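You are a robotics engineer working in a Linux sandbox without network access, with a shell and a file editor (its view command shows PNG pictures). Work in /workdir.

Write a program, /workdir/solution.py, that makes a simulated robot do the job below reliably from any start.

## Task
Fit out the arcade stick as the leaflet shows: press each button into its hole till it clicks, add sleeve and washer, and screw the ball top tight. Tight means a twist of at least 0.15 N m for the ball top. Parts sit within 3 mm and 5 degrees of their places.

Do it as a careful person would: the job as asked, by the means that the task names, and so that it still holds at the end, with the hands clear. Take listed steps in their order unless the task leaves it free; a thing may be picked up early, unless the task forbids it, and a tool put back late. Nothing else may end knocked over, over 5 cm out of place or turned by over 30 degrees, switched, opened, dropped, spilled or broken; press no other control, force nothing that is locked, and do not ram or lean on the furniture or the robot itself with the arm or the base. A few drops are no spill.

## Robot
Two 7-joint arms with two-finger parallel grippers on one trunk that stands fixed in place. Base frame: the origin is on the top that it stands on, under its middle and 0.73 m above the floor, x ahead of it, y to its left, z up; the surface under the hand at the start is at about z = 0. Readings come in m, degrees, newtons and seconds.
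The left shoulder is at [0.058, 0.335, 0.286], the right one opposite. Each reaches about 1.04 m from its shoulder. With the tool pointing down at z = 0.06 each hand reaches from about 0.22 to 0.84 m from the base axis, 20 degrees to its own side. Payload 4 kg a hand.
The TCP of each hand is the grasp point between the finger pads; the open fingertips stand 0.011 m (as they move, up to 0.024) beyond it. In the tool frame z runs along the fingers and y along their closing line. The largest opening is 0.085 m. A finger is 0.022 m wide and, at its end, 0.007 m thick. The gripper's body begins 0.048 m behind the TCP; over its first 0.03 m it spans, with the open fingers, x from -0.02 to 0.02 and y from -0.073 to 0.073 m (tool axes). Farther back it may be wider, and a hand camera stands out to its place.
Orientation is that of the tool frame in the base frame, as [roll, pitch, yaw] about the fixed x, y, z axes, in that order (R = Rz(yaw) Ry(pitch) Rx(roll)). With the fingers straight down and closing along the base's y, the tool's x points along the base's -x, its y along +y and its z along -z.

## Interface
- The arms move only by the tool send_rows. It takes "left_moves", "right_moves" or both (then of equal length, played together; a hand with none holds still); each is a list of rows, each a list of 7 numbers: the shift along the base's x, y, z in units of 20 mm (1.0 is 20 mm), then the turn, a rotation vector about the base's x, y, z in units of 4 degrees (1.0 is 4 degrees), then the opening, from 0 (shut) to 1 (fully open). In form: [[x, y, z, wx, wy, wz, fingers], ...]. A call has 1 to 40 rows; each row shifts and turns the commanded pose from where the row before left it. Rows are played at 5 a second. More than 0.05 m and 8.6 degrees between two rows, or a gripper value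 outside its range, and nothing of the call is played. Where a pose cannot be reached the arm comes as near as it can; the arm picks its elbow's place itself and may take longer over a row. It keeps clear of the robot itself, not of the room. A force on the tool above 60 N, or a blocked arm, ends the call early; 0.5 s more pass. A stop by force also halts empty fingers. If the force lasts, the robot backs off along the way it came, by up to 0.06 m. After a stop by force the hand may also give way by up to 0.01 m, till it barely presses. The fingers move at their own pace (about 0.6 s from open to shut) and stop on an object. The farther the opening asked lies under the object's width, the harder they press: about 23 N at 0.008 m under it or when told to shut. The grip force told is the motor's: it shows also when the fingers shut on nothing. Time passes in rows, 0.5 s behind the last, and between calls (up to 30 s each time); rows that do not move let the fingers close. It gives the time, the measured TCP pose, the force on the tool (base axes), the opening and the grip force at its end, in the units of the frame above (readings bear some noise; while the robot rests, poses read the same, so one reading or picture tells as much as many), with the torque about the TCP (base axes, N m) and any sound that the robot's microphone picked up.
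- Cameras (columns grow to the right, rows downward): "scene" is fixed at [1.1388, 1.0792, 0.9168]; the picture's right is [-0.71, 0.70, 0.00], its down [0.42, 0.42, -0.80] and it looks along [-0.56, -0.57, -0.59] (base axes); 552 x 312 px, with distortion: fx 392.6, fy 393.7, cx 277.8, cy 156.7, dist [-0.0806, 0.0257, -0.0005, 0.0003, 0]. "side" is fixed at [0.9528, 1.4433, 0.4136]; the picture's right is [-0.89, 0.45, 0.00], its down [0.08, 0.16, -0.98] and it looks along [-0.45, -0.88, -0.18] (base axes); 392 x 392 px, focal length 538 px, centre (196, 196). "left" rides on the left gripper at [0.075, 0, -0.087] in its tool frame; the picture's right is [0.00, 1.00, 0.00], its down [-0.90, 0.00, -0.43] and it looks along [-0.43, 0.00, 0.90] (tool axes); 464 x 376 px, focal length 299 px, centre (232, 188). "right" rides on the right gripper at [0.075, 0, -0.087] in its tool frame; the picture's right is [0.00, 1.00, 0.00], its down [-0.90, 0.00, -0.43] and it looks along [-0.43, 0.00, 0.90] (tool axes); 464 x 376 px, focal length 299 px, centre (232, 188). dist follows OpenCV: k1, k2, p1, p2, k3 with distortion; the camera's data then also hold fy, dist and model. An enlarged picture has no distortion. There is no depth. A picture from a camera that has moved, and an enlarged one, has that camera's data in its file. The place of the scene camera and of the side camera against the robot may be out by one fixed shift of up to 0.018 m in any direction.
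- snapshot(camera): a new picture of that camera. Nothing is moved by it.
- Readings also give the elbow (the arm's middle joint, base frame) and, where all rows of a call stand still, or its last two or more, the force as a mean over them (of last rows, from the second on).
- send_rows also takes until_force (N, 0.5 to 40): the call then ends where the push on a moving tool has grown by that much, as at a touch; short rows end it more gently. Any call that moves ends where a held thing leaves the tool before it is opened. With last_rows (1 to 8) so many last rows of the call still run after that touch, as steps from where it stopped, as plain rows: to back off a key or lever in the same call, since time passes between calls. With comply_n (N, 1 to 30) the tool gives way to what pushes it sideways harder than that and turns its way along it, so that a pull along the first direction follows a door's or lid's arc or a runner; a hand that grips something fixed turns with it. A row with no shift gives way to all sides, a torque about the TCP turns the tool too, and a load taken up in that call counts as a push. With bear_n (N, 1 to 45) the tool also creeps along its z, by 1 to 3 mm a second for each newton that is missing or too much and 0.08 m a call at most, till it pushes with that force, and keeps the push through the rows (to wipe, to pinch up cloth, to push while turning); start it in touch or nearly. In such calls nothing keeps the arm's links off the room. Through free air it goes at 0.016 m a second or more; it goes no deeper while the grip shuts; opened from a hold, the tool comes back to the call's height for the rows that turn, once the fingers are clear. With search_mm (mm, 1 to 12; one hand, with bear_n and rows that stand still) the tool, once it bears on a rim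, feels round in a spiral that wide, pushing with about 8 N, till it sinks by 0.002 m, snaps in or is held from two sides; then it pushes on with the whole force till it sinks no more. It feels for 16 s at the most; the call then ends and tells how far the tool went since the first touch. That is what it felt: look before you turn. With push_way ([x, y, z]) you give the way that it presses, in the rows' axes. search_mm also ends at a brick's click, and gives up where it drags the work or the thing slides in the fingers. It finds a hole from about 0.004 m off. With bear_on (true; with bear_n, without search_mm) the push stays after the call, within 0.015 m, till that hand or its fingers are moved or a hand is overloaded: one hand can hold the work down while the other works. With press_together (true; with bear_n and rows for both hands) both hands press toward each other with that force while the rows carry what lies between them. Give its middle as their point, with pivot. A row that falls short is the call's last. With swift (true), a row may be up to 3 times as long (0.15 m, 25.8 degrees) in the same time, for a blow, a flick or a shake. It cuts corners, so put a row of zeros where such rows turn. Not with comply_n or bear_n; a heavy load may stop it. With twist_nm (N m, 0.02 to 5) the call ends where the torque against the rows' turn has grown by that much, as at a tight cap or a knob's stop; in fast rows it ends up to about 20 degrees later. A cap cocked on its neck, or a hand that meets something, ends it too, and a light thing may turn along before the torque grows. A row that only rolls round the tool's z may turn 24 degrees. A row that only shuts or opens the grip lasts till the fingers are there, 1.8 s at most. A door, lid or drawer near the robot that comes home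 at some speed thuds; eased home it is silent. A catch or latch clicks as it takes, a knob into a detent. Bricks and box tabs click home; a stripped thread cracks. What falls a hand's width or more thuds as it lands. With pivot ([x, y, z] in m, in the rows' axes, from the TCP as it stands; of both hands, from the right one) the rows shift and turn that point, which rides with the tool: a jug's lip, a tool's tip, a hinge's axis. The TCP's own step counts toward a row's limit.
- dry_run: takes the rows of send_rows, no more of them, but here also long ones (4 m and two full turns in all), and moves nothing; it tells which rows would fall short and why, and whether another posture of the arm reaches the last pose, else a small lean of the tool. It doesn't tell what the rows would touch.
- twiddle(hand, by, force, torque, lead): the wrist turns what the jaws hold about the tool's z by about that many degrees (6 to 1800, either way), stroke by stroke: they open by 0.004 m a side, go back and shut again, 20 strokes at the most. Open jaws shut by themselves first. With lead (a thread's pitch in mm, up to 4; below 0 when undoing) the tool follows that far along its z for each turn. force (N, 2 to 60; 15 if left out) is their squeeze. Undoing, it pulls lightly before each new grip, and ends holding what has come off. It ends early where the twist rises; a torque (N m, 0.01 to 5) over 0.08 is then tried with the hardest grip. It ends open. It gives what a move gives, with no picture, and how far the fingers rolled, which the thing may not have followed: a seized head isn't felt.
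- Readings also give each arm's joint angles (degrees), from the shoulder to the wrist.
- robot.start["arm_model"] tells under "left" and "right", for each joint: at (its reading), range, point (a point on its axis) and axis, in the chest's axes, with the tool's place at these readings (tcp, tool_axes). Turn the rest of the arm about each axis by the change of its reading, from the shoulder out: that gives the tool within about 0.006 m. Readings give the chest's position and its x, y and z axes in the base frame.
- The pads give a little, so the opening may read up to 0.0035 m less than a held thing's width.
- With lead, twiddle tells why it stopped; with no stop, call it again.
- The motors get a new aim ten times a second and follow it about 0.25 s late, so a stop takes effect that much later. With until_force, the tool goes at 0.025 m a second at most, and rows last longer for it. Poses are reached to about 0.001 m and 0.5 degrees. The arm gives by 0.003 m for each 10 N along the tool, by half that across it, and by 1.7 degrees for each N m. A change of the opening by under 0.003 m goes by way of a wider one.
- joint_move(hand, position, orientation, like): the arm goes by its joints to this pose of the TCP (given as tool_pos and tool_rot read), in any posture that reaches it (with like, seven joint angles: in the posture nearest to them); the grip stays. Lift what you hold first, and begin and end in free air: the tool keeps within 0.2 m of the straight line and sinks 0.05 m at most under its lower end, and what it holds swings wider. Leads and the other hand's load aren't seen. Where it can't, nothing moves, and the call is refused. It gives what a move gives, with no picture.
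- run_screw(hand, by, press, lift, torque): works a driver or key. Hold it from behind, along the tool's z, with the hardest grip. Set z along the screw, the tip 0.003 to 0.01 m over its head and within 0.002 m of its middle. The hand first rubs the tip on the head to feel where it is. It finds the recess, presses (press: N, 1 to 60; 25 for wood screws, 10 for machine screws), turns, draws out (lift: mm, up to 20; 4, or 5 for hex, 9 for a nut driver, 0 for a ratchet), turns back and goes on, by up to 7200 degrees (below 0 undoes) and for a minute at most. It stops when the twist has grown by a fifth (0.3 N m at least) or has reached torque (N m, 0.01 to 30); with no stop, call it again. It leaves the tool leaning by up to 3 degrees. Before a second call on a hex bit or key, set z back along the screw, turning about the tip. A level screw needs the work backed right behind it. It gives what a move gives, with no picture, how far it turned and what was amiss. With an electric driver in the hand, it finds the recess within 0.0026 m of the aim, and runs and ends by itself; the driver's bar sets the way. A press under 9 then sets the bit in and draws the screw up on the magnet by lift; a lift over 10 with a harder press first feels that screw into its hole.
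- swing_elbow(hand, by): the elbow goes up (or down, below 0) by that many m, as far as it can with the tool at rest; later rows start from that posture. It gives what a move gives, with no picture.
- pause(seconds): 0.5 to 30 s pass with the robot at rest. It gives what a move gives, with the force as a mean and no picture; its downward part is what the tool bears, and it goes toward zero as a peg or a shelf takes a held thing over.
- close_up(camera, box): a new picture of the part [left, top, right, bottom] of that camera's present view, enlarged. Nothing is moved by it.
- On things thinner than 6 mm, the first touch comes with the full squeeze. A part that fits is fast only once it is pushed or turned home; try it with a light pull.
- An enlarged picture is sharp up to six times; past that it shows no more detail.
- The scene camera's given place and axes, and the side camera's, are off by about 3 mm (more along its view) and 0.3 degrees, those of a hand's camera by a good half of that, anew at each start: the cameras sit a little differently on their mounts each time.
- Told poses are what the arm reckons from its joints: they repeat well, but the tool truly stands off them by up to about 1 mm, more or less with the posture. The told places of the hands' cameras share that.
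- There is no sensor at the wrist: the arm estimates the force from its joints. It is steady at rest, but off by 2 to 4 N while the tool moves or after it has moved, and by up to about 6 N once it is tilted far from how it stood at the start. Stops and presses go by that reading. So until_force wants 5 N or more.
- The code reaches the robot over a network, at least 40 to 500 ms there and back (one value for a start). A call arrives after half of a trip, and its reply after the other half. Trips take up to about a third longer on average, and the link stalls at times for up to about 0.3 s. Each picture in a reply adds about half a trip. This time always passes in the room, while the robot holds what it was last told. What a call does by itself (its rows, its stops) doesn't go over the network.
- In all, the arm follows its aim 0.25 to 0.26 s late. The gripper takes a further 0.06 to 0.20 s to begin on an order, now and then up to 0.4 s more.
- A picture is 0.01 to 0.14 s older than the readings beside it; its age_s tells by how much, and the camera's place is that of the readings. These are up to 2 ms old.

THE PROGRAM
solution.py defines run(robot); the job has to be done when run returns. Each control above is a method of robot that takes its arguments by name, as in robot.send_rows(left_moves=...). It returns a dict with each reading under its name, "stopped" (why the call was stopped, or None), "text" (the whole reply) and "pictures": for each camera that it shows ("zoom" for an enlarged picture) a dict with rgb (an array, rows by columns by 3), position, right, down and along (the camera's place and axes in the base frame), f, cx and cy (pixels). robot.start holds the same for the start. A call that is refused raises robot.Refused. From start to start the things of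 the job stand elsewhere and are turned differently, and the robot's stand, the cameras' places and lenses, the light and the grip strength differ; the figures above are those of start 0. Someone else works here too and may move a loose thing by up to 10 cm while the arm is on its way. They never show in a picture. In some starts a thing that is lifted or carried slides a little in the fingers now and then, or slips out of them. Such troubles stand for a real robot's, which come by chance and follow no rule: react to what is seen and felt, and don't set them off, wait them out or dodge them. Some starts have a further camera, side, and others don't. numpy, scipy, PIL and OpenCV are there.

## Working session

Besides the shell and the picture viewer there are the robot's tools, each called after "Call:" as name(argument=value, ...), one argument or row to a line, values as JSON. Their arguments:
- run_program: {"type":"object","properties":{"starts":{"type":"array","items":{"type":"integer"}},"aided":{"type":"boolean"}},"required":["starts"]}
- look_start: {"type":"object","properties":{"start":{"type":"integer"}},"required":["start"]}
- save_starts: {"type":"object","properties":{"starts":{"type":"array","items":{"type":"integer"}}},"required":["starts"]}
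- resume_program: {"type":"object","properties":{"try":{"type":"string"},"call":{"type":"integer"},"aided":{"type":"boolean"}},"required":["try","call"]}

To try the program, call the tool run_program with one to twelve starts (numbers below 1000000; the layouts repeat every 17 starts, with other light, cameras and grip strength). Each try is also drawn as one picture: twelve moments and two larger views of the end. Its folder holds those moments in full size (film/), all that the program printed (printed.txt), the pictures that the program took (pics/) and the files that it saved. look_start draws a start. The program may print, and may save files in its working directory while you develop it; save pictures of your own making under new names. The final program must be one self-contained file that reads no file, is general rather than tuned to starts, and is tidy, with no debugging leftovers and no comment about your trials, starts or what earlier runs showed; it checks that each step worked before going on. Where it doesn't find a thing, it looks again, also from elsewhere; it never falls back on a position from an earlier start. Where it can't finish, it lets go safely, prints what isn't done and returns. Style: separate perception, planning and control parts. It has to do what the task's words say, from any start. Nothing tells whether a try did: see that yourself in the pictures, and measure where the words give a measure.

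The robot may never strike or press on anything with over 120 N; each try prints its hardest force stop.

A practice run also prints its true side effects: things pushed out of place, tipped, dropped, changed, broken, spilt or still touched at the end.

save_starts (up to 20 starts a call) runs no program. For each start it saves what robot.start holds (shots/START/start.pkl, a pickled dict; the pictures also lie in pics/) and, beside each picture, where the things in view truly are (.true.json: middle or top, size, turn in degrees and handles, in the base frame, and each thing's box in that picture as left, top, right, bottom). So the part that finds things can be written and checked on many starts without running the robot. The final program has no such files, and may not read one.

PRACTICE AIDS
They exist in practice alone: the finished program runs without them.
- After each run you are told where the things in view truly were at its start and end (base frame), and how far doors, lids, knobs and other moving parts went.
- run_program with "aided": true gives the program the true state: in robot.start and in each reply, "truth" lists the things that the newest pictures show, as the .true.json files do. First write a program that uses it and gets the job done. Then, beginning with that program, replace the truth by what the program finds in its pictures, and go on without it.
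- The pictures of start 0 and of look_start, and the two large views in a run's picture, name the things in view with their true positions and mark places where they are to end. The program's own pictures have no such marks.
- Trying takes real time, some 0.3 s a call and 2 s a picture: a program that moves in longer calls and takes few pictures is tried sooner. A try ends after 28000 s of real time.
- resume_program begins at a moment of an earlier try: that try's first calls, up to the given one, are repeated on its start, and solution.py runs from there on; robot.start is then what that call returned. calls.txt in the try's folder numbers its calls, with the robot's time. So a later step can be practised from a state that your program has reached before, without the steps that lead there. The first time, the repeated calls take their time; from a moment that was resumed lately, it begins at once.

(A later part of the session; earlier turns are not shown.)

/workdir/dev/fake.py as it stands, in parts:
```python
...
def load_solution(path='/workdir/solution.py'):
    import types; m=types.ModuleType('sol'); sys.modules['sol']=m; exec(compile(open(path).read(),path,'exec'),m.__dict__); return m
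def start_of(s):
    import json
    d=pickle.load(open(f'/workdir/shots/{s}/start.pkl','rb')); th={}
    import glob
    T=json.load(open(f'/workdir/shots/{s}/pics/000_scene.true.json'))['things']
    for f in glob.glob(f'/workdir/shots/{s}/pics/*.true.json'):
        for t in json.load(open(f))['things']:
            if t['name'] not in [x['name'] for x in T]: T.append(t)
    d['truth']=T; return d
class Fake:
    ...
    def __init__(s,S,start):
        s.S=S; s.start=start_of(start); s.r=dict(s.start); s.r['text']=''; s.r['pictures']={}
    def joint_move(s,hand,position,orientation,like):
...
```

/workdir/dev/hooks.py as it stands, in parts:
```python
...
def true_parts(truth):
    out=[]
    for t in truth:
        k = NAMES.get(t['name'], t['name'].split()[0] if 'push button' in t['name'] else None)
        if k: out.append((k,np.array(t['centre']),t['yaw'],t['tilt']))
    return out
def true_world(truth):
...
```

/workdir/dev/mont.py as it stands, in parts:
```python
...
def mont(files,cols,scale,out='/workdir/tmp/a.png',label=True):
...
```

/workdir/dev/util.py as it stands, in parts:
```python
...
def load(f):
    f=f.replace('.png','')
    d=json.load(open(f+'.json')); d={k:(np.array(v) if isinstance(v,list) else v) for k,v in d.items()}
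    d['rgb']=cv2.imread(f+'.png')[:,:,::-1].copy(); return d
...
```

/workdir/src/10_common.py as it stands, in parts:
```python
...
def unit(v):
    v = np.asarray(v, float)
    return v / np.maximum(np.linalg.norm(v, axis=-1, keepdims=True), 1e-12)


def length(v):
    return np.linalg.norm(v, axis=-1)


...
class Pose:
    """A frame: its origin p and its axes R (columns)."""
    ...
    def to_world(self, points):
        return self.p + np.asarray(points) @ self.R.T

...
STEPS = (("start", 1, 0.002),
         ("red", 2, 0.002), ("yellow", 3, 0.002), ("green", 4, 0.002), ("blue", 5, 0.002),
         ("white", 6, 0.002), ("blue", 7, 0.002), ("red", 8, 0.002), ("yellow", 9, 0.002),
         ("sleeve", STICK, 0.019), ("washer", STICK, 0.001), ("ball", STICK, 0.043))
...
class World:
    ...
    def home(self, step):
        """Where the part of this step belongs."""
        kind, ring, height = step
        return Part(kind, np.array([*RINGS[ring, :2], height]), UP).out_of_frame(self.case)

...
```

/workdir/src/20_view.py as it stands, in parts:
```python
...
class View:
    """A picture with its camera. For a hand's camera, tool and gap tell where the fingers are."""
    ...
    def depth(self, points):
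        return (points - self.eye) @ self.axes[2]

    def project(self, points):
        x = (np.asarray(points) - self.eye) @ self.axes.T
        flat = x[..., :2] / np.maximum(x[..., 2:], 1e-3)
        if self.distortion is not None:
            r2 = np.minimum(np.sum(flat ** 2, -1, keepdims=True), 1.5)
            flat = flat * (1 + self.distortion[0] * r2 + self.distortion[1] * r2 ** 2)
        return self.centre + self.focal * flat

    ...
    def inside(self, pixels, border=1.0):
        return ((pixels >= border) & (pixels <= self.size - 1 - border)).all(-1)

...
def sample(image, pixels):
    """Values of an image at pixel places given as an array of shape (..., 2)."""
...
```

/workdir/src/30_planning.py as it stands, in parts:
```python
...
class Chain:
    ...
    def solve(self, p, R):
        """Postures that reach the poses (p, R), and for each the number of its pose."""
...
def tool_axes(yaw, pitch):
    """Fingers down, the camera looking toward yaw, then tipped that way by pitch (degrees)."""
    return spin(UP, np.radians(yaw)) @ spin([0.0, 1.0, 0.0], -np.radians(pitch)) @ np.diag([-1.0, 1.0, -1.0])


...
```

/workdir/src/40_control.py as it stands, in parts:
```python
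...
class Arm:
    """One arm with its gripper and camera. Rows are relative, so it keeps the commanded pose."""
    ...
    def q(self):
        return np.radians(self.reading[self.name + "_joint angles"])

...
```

```bash
cd /workdir && ls runs/009_start17 runs/009_start17/* | head -80; cut -c1-260 runs/009_start17/calls.log; grep -l REFUSED runs/009*/calls.log; cat runs/009*/printed.txt; cat dev/mont.py
```

```text
runs/009_start17/calls.log
runs/009_start17/calls.txt
runs/009_start17/film.png
runs/009_start17/log.pkl
runs/009_start17/p001.png
runs/009_start17/p003.png
runs/009_start17/p005.png
runs/009_start17/p006.png
runs/009_start17/p007.png
runs/009_start17/p008.png
runs/009_start17/p009.png
runs/009_start17/p010.png
runs/009_start17/p012.png
runs/009_start17/p013.png
runs/009_start17/p015.png
runs/009_start17/p016.png
runs/009_start17/p017.png
runs/009_start17/p018.png
runs/009_start17/p020.png
runs/009_start17/p021.png
runs/009_start17/p022.png
runs/009_start17/p023.png
runs/009_start17/p025.png
runs/009_start17/p027.png
runs/009_start17/p029.png
runs/009_start17/printed.txt
runs/009_start17/solution.py

runs/009_start17:
calls.log
calls.txt
film
film.png
log.pkl
p001.png
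p003.png
p005.png
p006.png
p007.png
p008.png
p009.png
p010.png
p012.png
p013.png
p015.png
p016.png
p017.png
p018.png
p020.png
p021.png
p022.png
p023.png
p025.png
p027.png
p029.png
pics
printed.txt
solution.py

runs/009_start17/film:
00_0s.png
01_1s.png
02_1s.png
03_8s.png
04_14s.png
05_14s.png
06_19s.png
07_19s.png
08_24s.png
09_30s.png
10_30s.png
11_34s.png

runs/009_start17/pics:
000_left.json
000_left.png
000_right.json
000_right.png
000_scene.json
000_scene.png
1 snapshot scene 
2 joint_move l t 5.2 [0.5425, 0.3839, 0.3474] [179.9, -26.1, 59.8] F [-0.7, 0.9, 0.6] gap 0.0851 q [10, 15, 2, 87, 25, 69, -75]  
3 snapshot left 
4 joint_move l t 8.3 [0.387, 0.1496, 0.3093] [179.9, -26.3, 0.1] F [1.7, 1.5, 0.1] gap 0.0851 q [35, -4, -8, 116, 22, 50, -54]  
5 snapshot left 
6 close_up left 
7 close_up left 
8 close_up left 
9 close_up left 
10 close_up left 
11 joint_move l t 13.9 [0.454, 0.0705, 0.2377] [-179.9, 22.0, 79.9] F [-2.0, 0.5, -0.6] gap 0.0851 q [20, 23, 2, 96, -26, 61, -86]  
12 snapshot left 
13 close_up left 
14 joint_move l t 19.0 [0.1836, -0.0219, 0.309] [-179.9, -26.3, -60.0] F [0.1, -0.4, -1.3] gap 0.0851 q [73, -7, -3, 119, 10, 43, -22]  
15 snapshot left 
16 close_up left 
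17 close_up left 
18 close_up left 
19 joint_move l t 23.0 [0.1968, 0.2408, 0.3096] [-180.0, -14.1, -20.1] F [0.2, -1.7, 1.5] gap 0.0851 q [44, -32, 0, 128, 6, 71, -25]  
20 snapshot left 
21 close_up left 
22 close_up left 
23 close_up left 
24 joint_move l t 27.8 [0.2065, 0.0982, 0.115] [-180.0, -1.9, -59.9] F [-0.3, 0.5, -0.4] gap 0.0851 q [54, 14, -4, 135, 2, 29, 1]  
25 close_up left 
26 joint_move l t 30.0 [0.1432, 0.1914, 0.0987] [179.9, 21.9, -80.1] F [-0.5, -0.3, -1.2] gap 0.0851 q [66, 22, -2, 136, 7, 44, 6]  
27 close_up left 
28 joint_move l t 33.6 [0.3539, 0.2284, 0.1158] [-180.0, -2.0, 0.0] F [-1.2, -1.2, 1.2] gap 0.0851 q [20, 18, 1, 129, 0, 32, -20]  
29 close_up left 
import sys,cv2,numpy as np
def mont(files,cols,scale,out='/workdir/tmp/a.png',label=True):
    ims=[cv2.imread(f) if isinstance(f,str) else f for f in files]
    H=max(i.shape[0] for i in ims); W=max(i.shape[1] for i in ims)
    t=[]
    for f,i in zip(files,ims):
        c=np.zeros((H,W,3),np.uint8); c[:i.shape[0],:i.shape[1]]=i
        c=cv2.resize(c,None,fx=scale,fy=scale,interpolation=cv2.INTER_CUBIC if scale>1 else cv2.INTER_AREA)
        if label and isinstance(f,str): cv2.putText(c,f.split('/')[-1][:-4],(3,14),0,0.45,(0,255,255),1)
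        t.append(c)
    while len(t)%cols: t.append(np.zeros_like(t[0]))
    cv2.imwrite(out,np.vstack([np.hstack(t[r:r+cols]) for r in range(0,len(t),cols)]))
if __name__=='__main__':
    mont(sys.argv[4:],int(sys.argv[2]),float(sys.argv[3]),'/workdir/tmp/'+sys.argv[1]+'.png')
```

```bash
cd /workdir && cat > dev/data.py <<'E'
import pickle,glob,cv2,numpy as np,sys
sys.path.insert(0,'/workdir/dev')
from mont import mont
np.set_printoptions(precision=4,suppress=True,linewidth=200)
def load_run(d):
    L=pickle.load(open(f'{d}/log.pkl','rb'))
    for p in L['pics']:
        p['file']=f"{d}/p{p['n']:03d}.png"; p['pic']['rgb']=cv2.imread(p['file'])[:,:,::-1].copy()
    return L
def view_of(S,p,mount=np.zeros(6)):
    h=p['cam']
    if h not in('left','right'): return S.View(p['pic'])
    r=p['reading']; R=S.Rotation.from_euler('xyz',r[h+'_tool_rot'],degrees=True).as_matrix()
    return S.View(p['pic'],mount,S.Pose(np.array(r[h+'_tool_pos']),R),r[h+'_finger_gap'])
E
python3 - <<'E'
import sys; sys.path.insert(0,'/workdir/dev')
from data import *
fs=[]
for d in sorted(glob.glob('/workdir/runs/009*'))[:4]:
    L=load_run(d); fs+= [p['file'] for p in L['pics'] if not p['zoom'] and p['cam']=='left']
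mont(fs,5,0.8)
E
```

```text
(no output)
```

View /workdir/tmp/a.png

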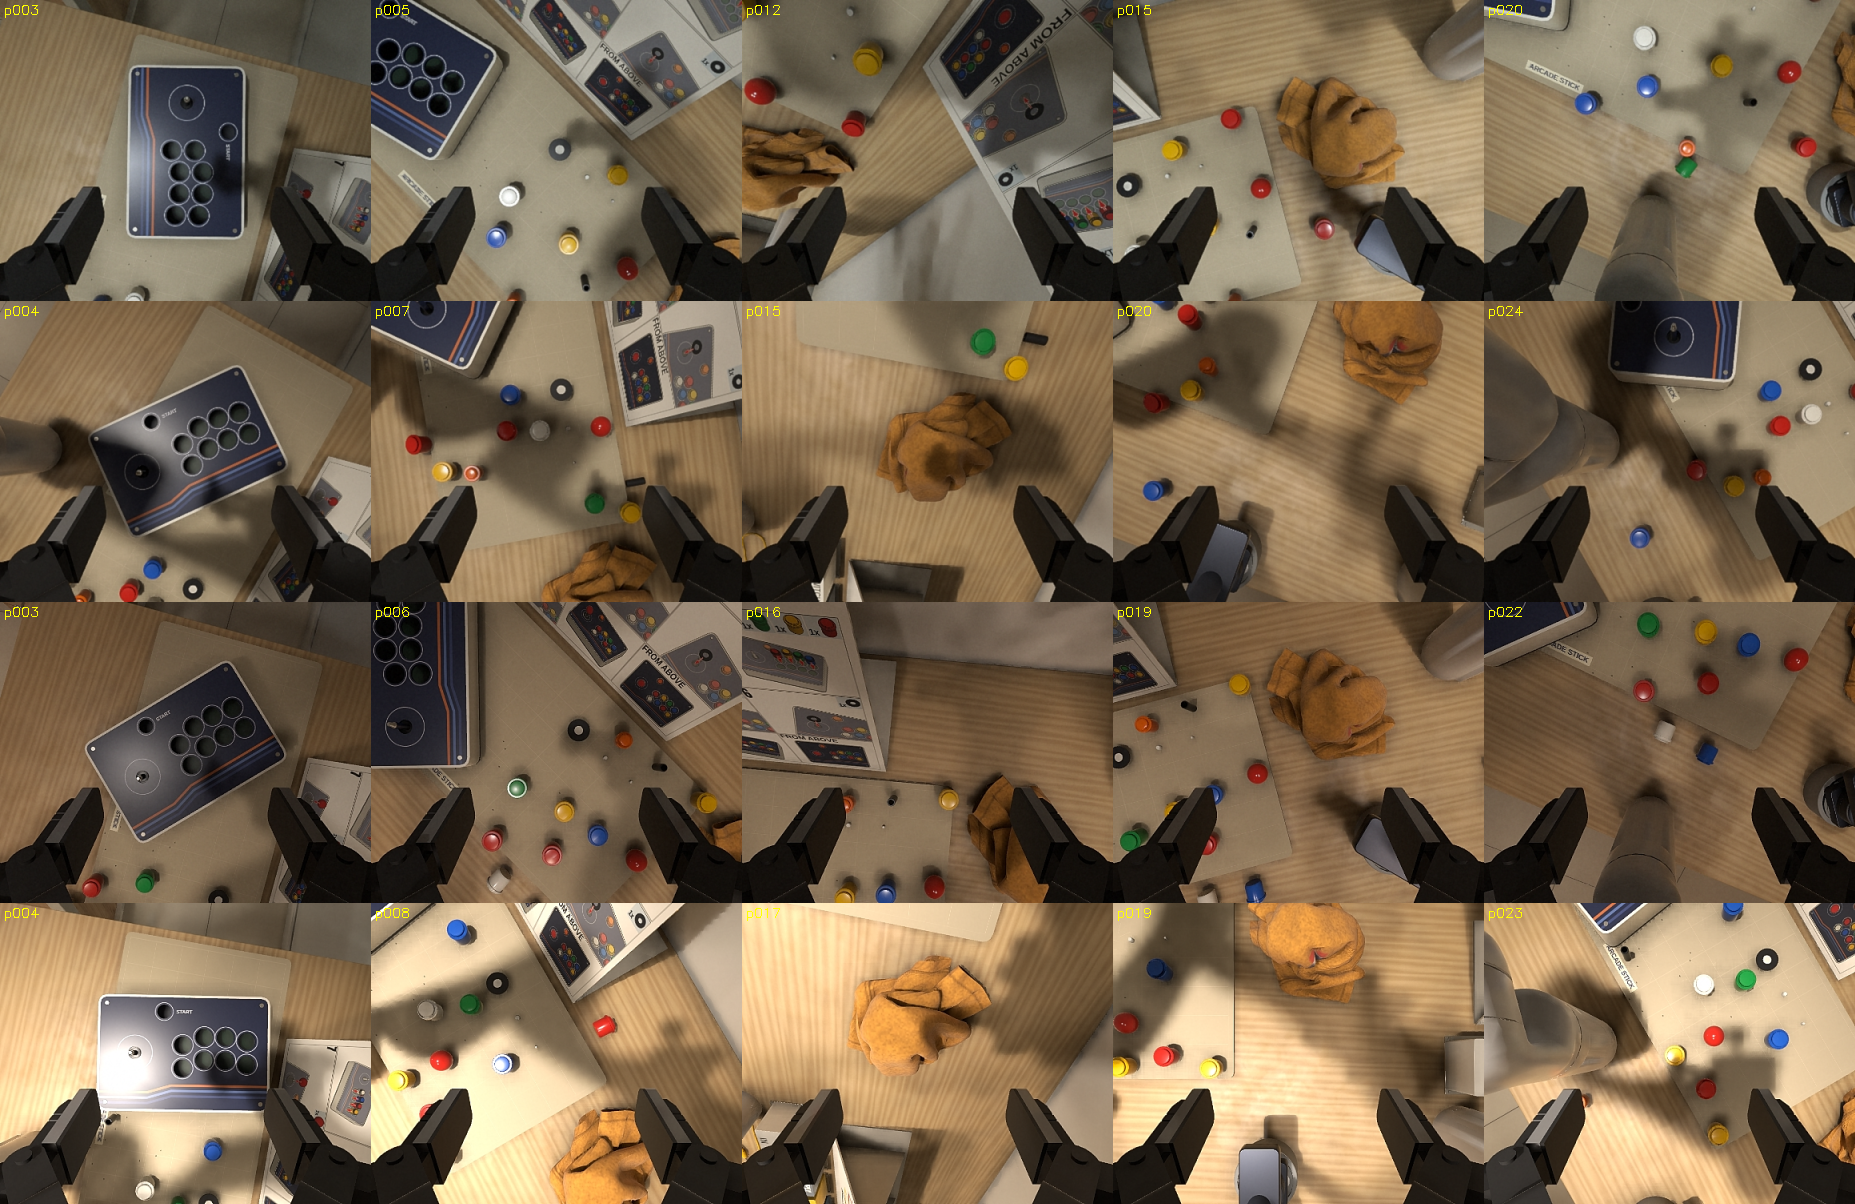

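```bash
cd /workdir && python3 - <<'E'
import sys; sys.path.insert(0,'/workdir/dev')
from data import *
fs=[]
for d in sorted(glob.glob('/workdir/runs/009*')):
    L=load_run(d); fs+= [p['file'] for p in L['pics'] if p['zoom']]
print(len(fs))
mont(fs[:48],8,0.52)
mont(fs[48:],8,0.52,'/workdir/tmp/b.png')
E
```

```text
88
```

View /workdir/tmp/a.png

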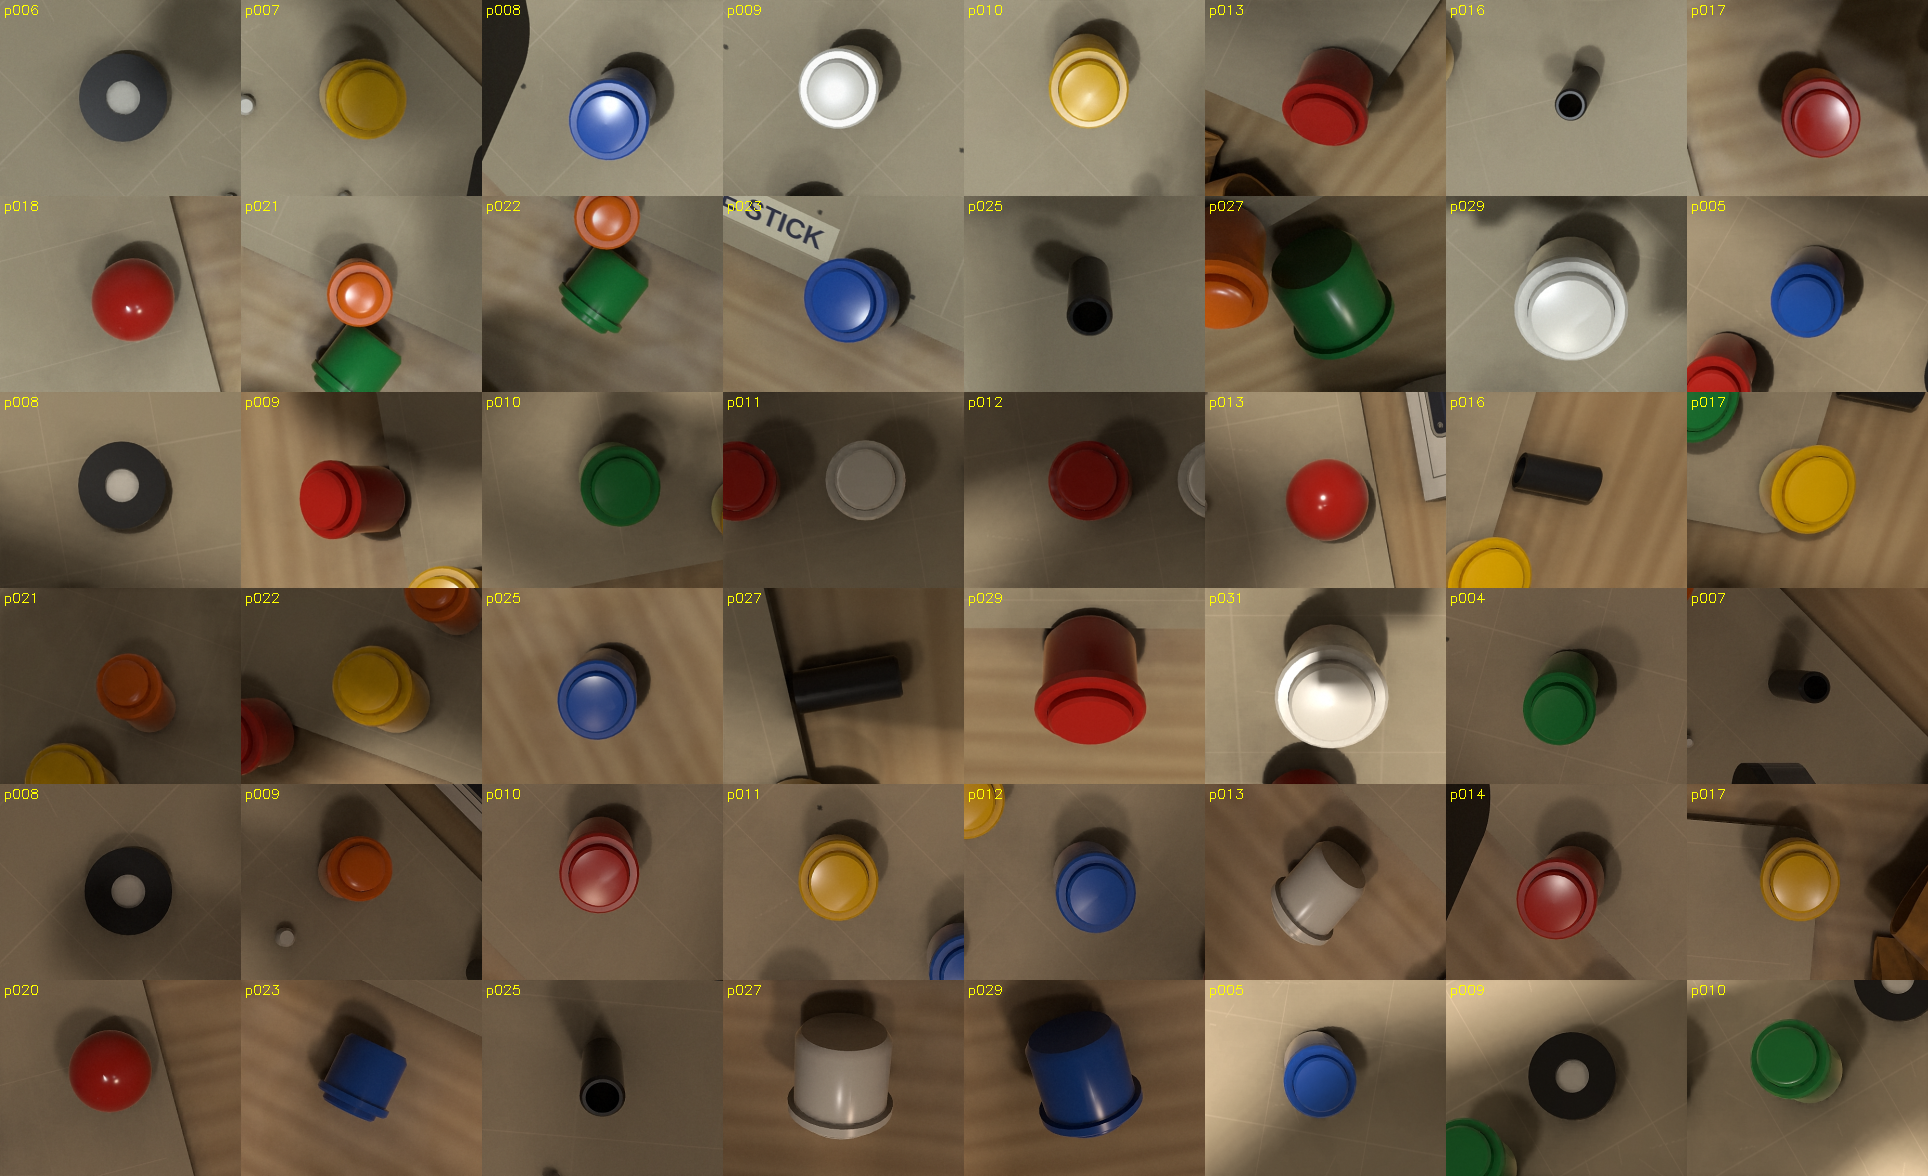

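View /workdir/tmp/b.png

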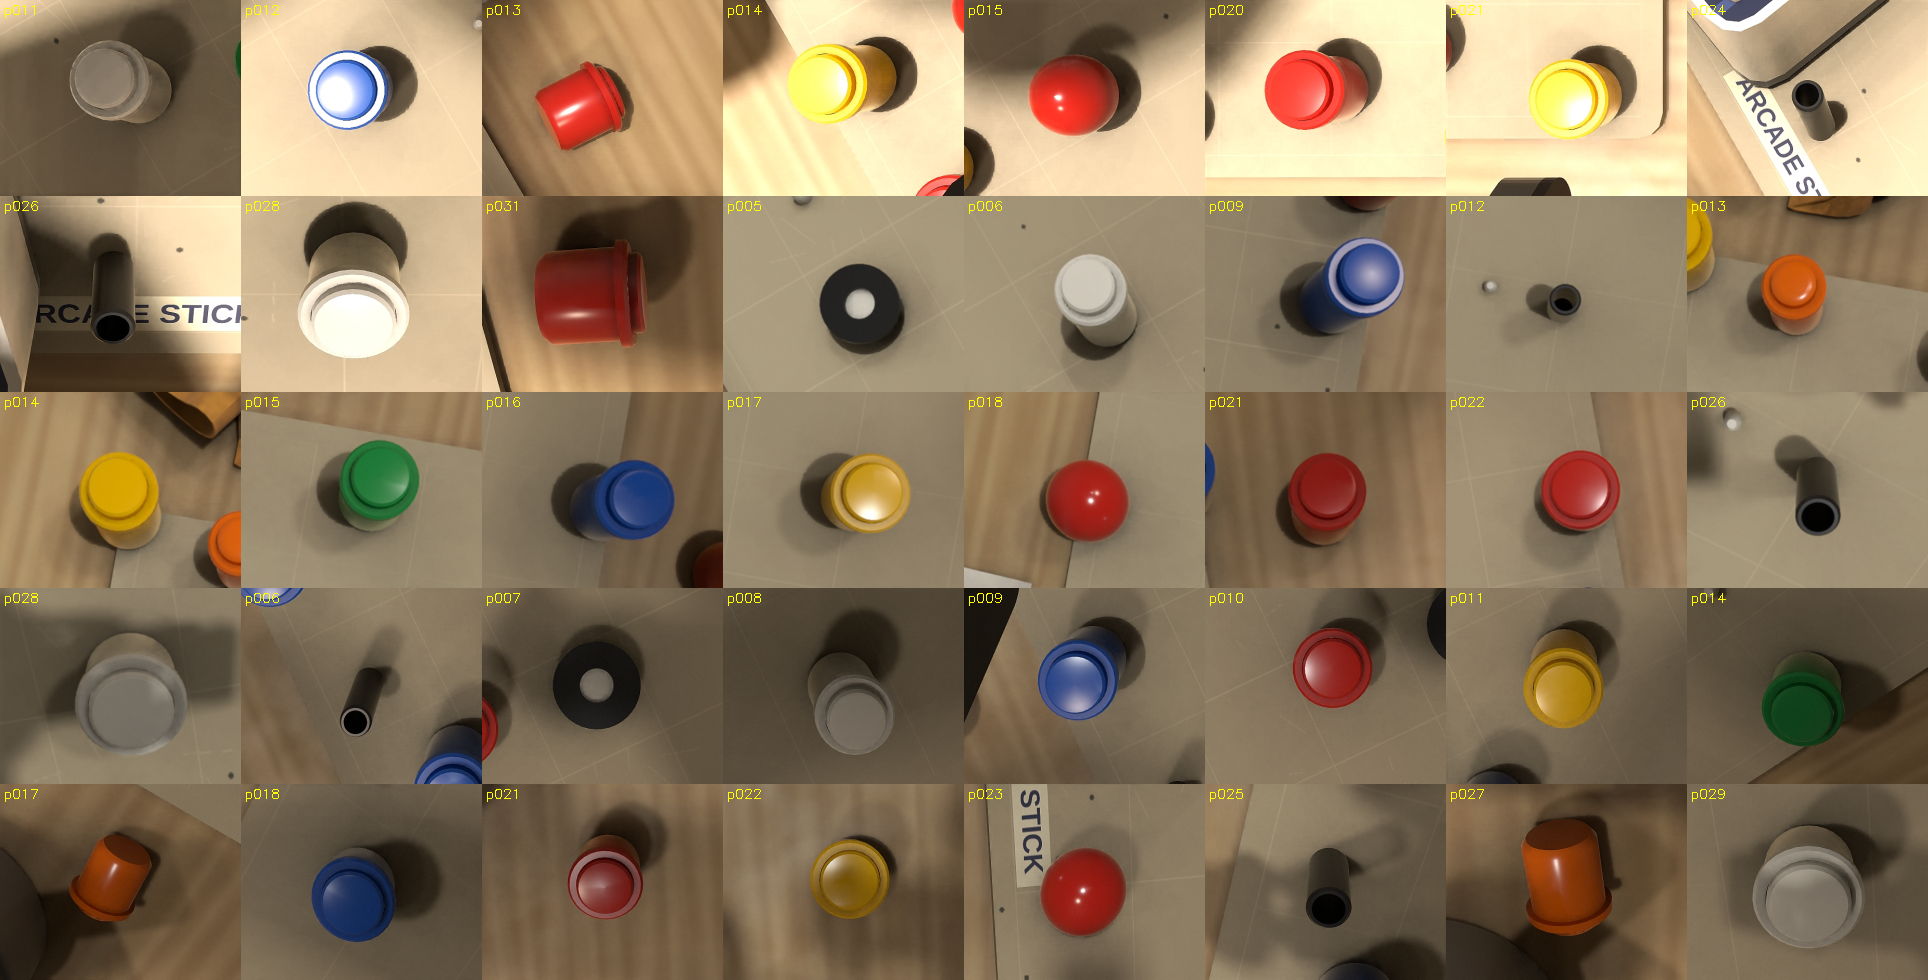

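```bash
cd /workdir && python3 dev/mont.py a 2 2 runs/009_start27/p031.png runs/009_start22/p027.png runs/009_start31/p027.png runs/009_start18/p027.png
```

```text
(no output)
```

View /workdir/tmp/a.png

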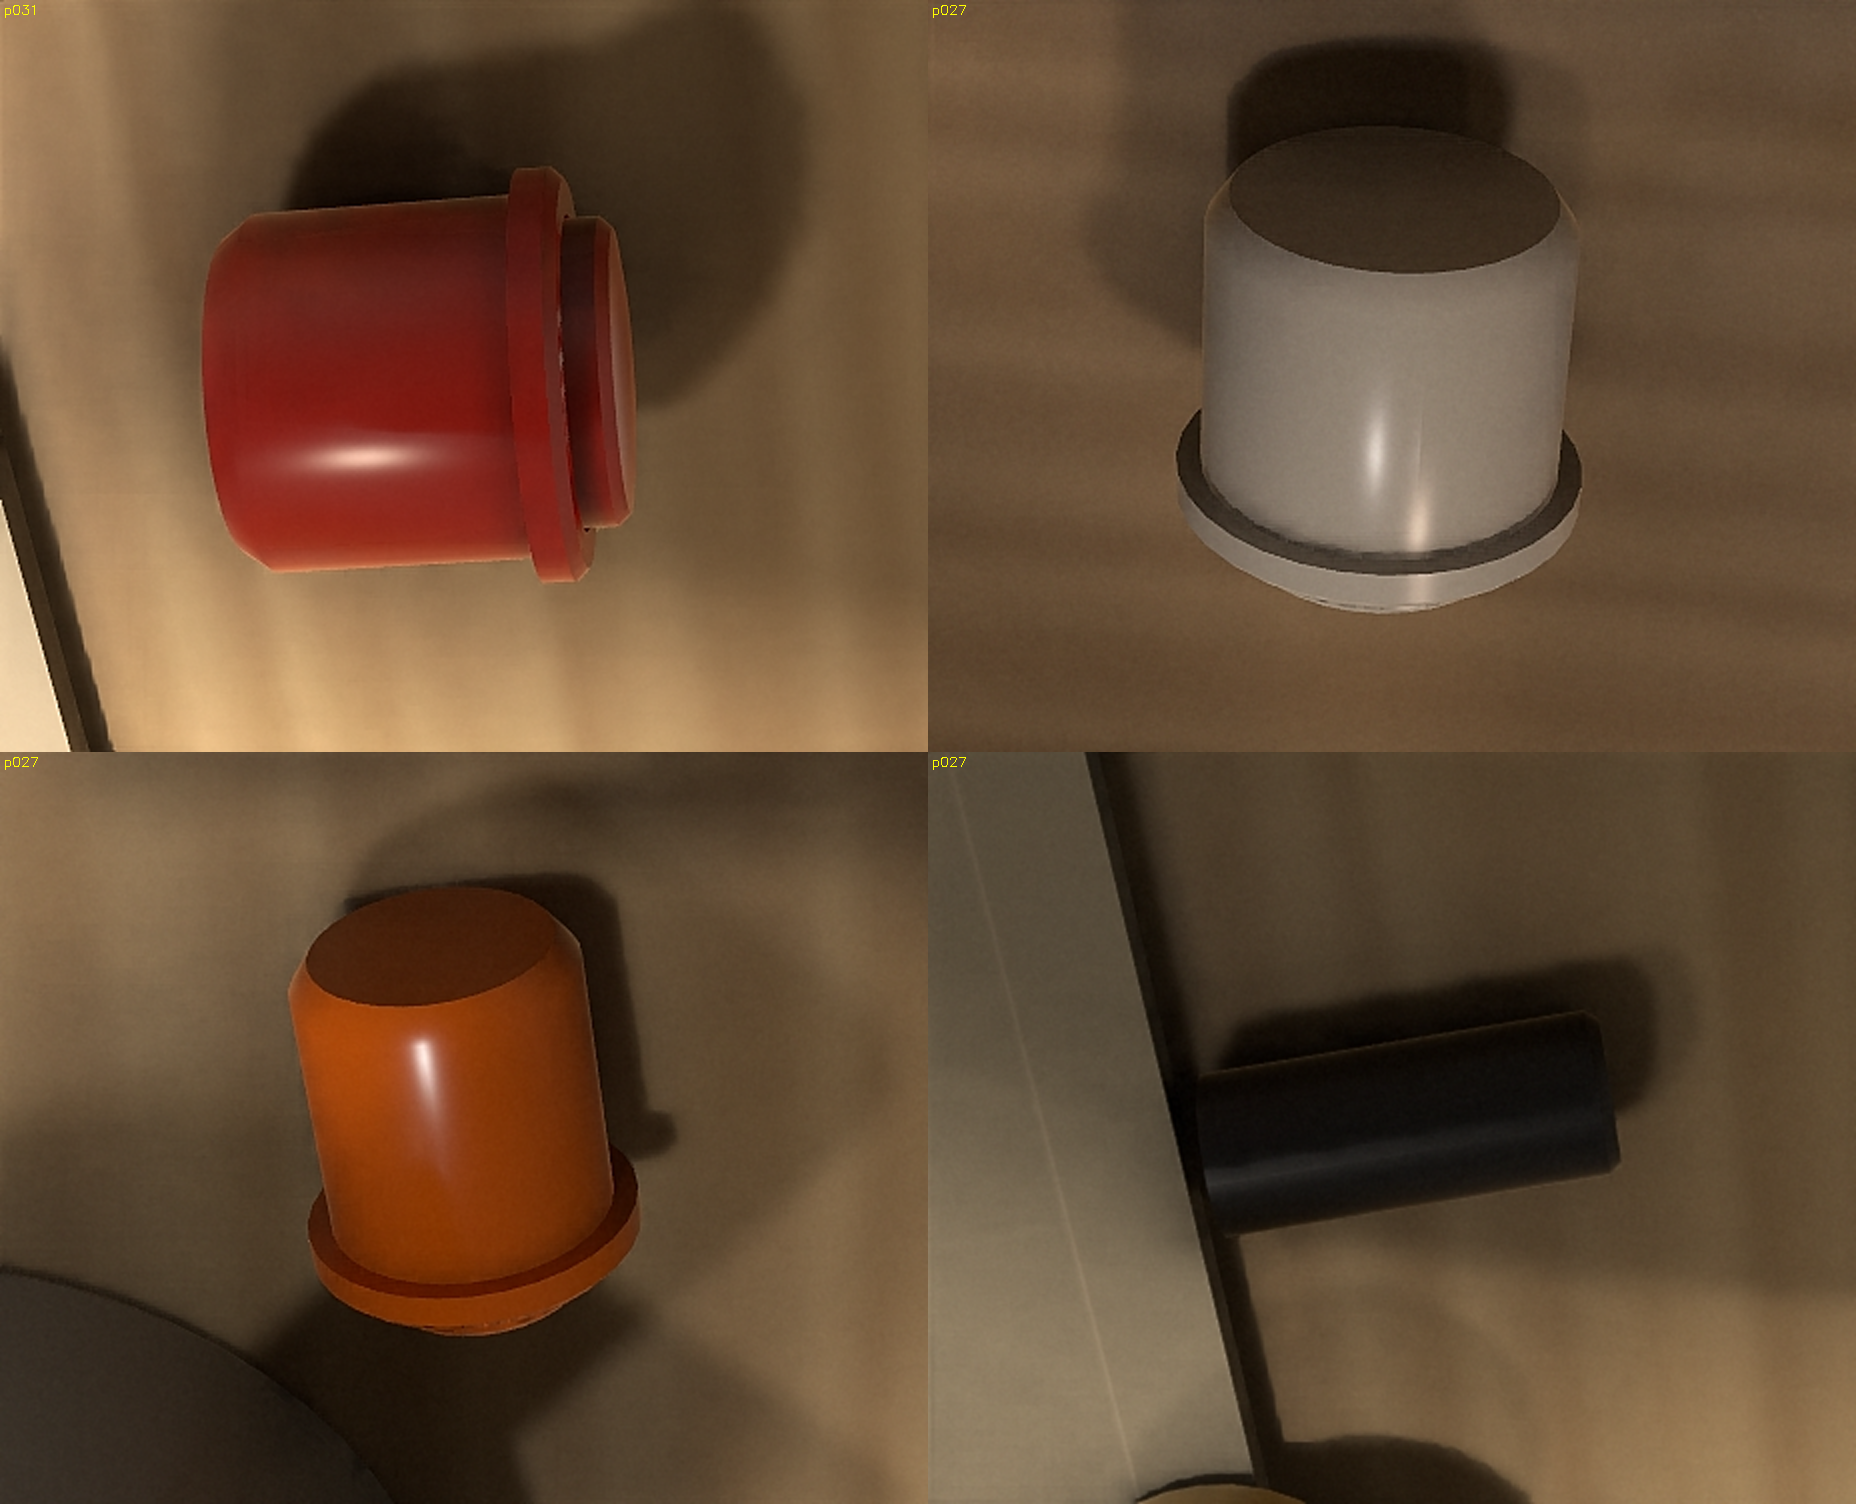

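```bash
cd /workdir && python3 - <<'E'
import sys; sys.path.insert(0,'/workdir/dev')
from data import *
from fake import *
ims=[]
for s in range(17):
    d=pickle.load(open(f'/workdir/shots/{s}/start.pkl','rb')); p=d['pictures']['scene']
    im=np.ascontiguousarray(p['rgb'][:,:,::-1]); im=(255*(im/255.)**0.7).astype(np.uint8); cv2.putText(im,str(s),(3,14),0,0.5,(0,255,255),1); ims.append(im)
mont(ims[:16],4,0.85)
E
```

```text
(no output)
```

View /workdir/tmp/a.png

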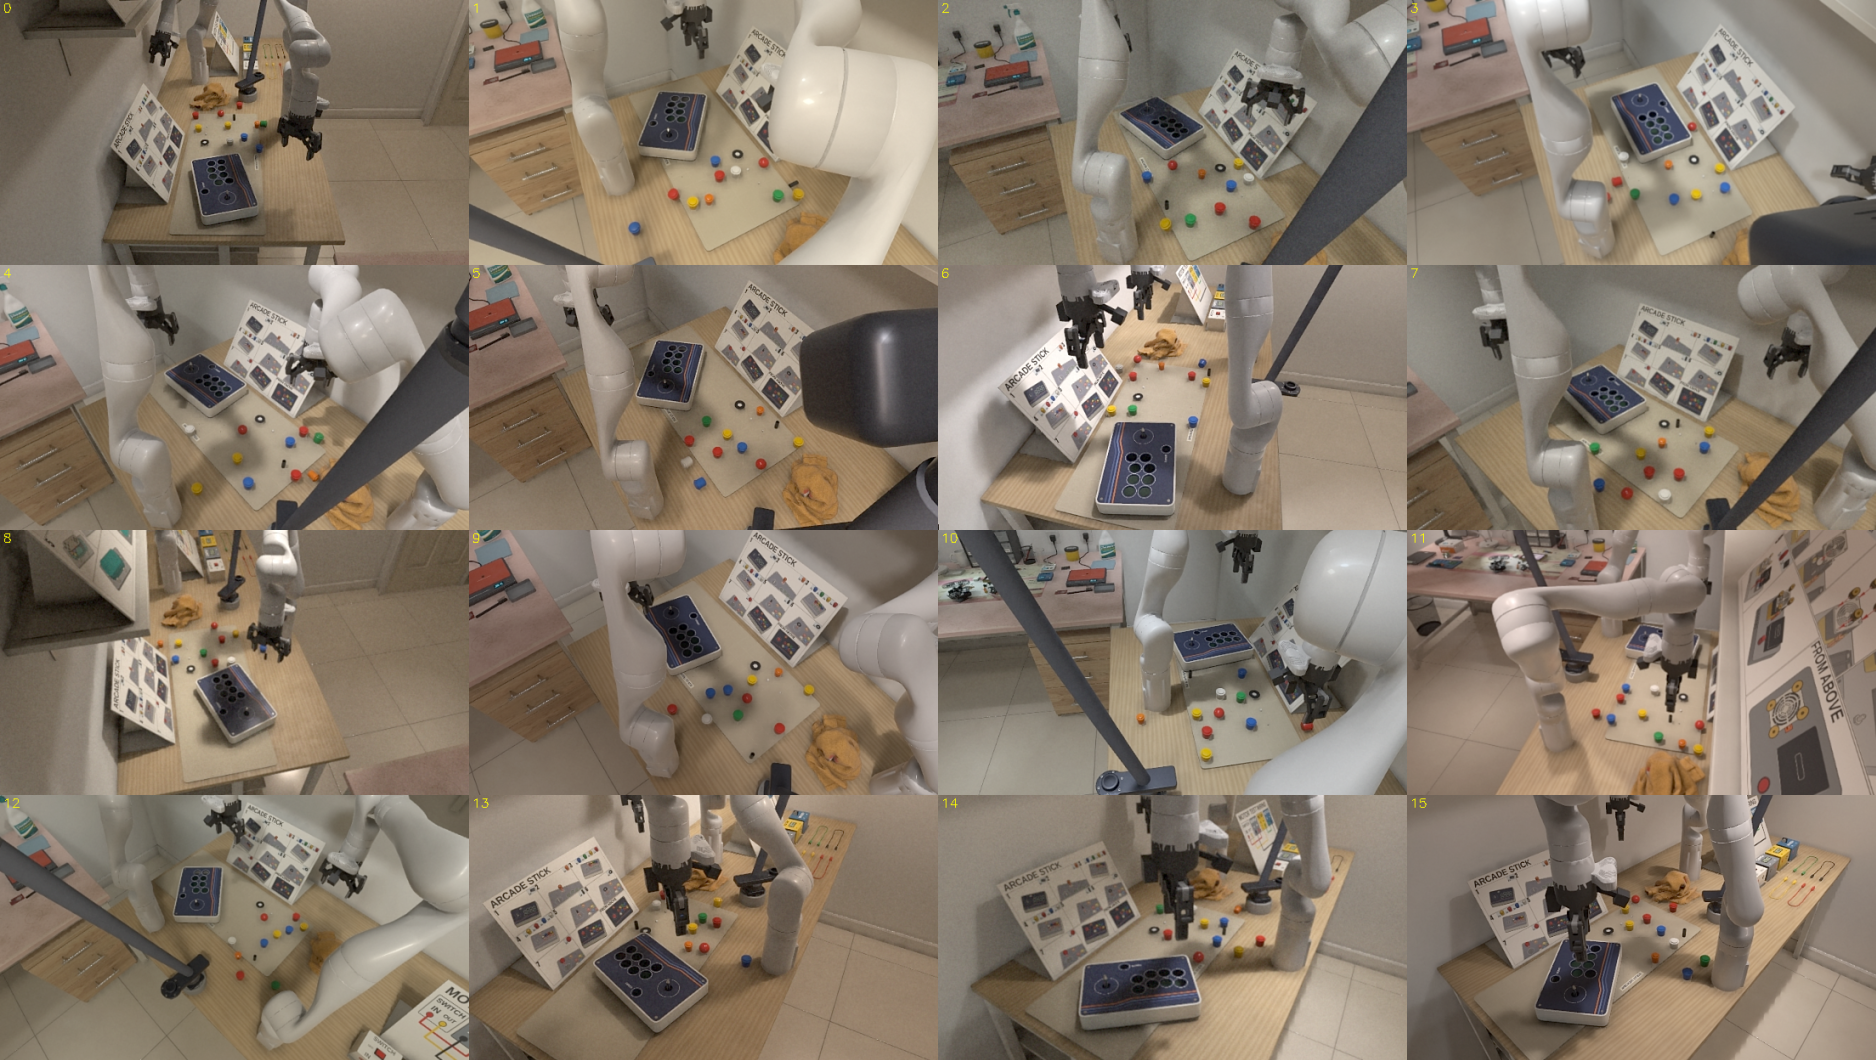

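```bash
cd /workdir && python3 - <<'E'
import sys; sys.path.insert(0,'/workdir/dev')
from data import *
from fake import *
S=load_solution()
for s in range(17):
    f=Fake(S,s); w=S.true_world(f.start['truth']); out=[]
    for h in('left','right'):
        a=S.Arm(f,h)
        if s==0 and h=='left': print(np.degrees(a.chain.limits).T, a.chain.tcp, a.chain.points)
        st=w.home(S.STEPS[-1]).centre
        r=[]
        for z in (0.066,0.107,0.135):
            yaw=np.arange(0,360,30); p=np.tile(np.r_[st[:2],z],(12,1)); q,i=a.chain.solve(p,S.tool_axes(yaw,0*yaw))
            r.append((len(set(i)), round(float(np.degrees(q[:,3]).min()),1) if len(q) else None))
        out.append((round(float(S.length((st-a.chain.shoulder)[:2])),3),r))
    print(s,out,[ (k,t) for k,c,y,t in S.true_parts(f.start['truth']) if t>3])
E
grep -h "q \[" runs/009*/calls.log | sed 's/.*q \[//' | awk -F, '{print $4}' | sort -n | tail -3
```

```text
[[-175. -126. -175.    2. -175. -117. -175.]
 [ 175.  126.  175.  145.  175.  117.  175.]] [0.0598 0.3286 1.3305] [[0.0598 0.3301 0.1575]
 [0.0598 0.3354 0.2858]
 [0.0598 0.3419 0.4962]
 [0.0597 0.3355 0.7066]
 [0.0598 0.3291 0.9151]
 [0.0597 0.3289 1.021 ]
 [0.0598 0.3287 1.1884]]
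0 [(0.561, [(12, 77.8), (12, 75.8), (12, 74.0)]), (0.981, [(0, None), (0, None), (0, None)])] [('green', 85)]
1 [(0.213, [(0, None), (12, 142.0), (12, 139.2)]), (0.762, [(0, None), (0, None), (0, None)])] [('sleeve', 90), ('red', 18)]
2 [(0.547, [(12, 81.1), (12, 79.2), (12, 77.4)]), (0.974, [(0, None), (0, None), (0, None)])] [('yellow', 16)]
3 [(0.515, [(12, 88.8), (12, 86.8), (12, 85.1)]), (0.896, [(0, None), (0, None), (0, None)])] [('red', 85)]
4 [(0.571, [(12, 75.7), (12, 73.7), (12, 71.8)]), (0.904, [(0, None), (0, None), (0, None)])] [('start', 85), ('green', 19)]
5 [(0.4, [(12, 112.3), (12, 110.2), (12, 108.3)]), (0.816, [(0, None), (0, None), (0, None)])] [('white', 85), ('blue', 85)]
6 [(0.298, [(12, 131.2), (12, 128.6), (12, 126.3)]), (0.677, [(12, 44.3), (12, 41.6), (12, 38.9)])] [('blue', 85)]
7 [(0.568, [(12, 76.4), (12, 74.4), (12, 72.6)]), (0.877, [(0, None), (0, None), (0, None)])] [('ball', 93)]
8 [(0.491, [(12, 93.9), (12, 91.9), (12, 90.1)]), (0.908, [(0, None), (0, None), (0, None)])] []
9 [(0.527, [(12, 86.0), (12, 84.1), (12, 82.3)]), (0.905, [(0, None), (0, None), (0, None)])] [('white', 15)]
10 [(0.272, [(12, 134.7), (12, 131.9), (12, 129.5)]), (0.905, [(0, None), (0, None), (0, None)])] [('red', 85)]
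11 [(0.202, [(0, None), (0, None), (12, 141.2)]), (0.602, [(12, 68.8), (12, 66.7), (12, 64.8)])] []
12 [(0.203, [(0, None), (0, None), (12, 141.2)]), (0.59, [(12, 72.0), (12, 70.0), (12, 68.1)])] []
13 [(0.346, [(12, 122.3), (12, 120.0), (12, 118.0)]), (0.785, [(0, None), (0, None), (0, None)])] [('yellow', 18)]
14 [(0.541, [(12, 82.9), (12, 80.9), (12, 79.2)]), (0.89, [(0, None), (0, None), (0, None)])] [('start', 85)]
15 [(0.45, [(12, 102.5), (12, 100.5), (12, 98.7)]), (0.863, [(0, None), (0, None), (0, None)])] []
16 [(0.478, [(12, 96.9), (12, 94.9), (12, 93.2)]), (0.853, [(0, None), (0, None), (0, None)])] [('blue', 78)]
 139
 139
 140
```

```bash
cd /workdir && python3 - <<'E'
import sys; sys.path.insert(0,'/workdir/dev')
from data import *
from fake import *
S=load_solution()
ims=[]
for s in range(17):
    d=start_of(s); w=S.true_world(d['truth'])
    sl=S.unit(S.LEAFLET_TOP)
    u,v=np.meshgrid(np.arange(-0.24,0.24,0.001),np.arange(0.33,-0.02,-0.001))
    P=w.leaflet.to_world(u[...,None]*np.array([1,0,0])+v[...,None]*sl)
    best=None
    for c,p in d['pictures'].items():
        V=S.View(p); uv=V.project(P); ins=V.inside(uv)&(V.depth(P)>0.05)
        area=abs(np.cross(uv[0,-1]-uv[0,0],uv[-1,0]-uv[0,0]))*ins.mean()**2
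        if best is None or area>best[0]: best=(area,(S.sample(V.rgb,uv)*ins[...,None]),c)
    im=best[1][:,:,::-1]; im=np.ascontiguousarray(np.clip(im/np.percentile(im,97)*240,0,255).astype(np.uint8)); cv2.putText(im,f'{s} {best[2]}',(3,14),0,0.5,(0,255,255),1); ims.append(im)
mont(ims[:16],4,0.95)
E
```

```text
<stdin>:14: DeprecationWarning: Arrays of 2-dimensional vectors are deprecated. Use arrays of 3-dimensional vectors instead. (deprecated in NumPy 2.0)
```

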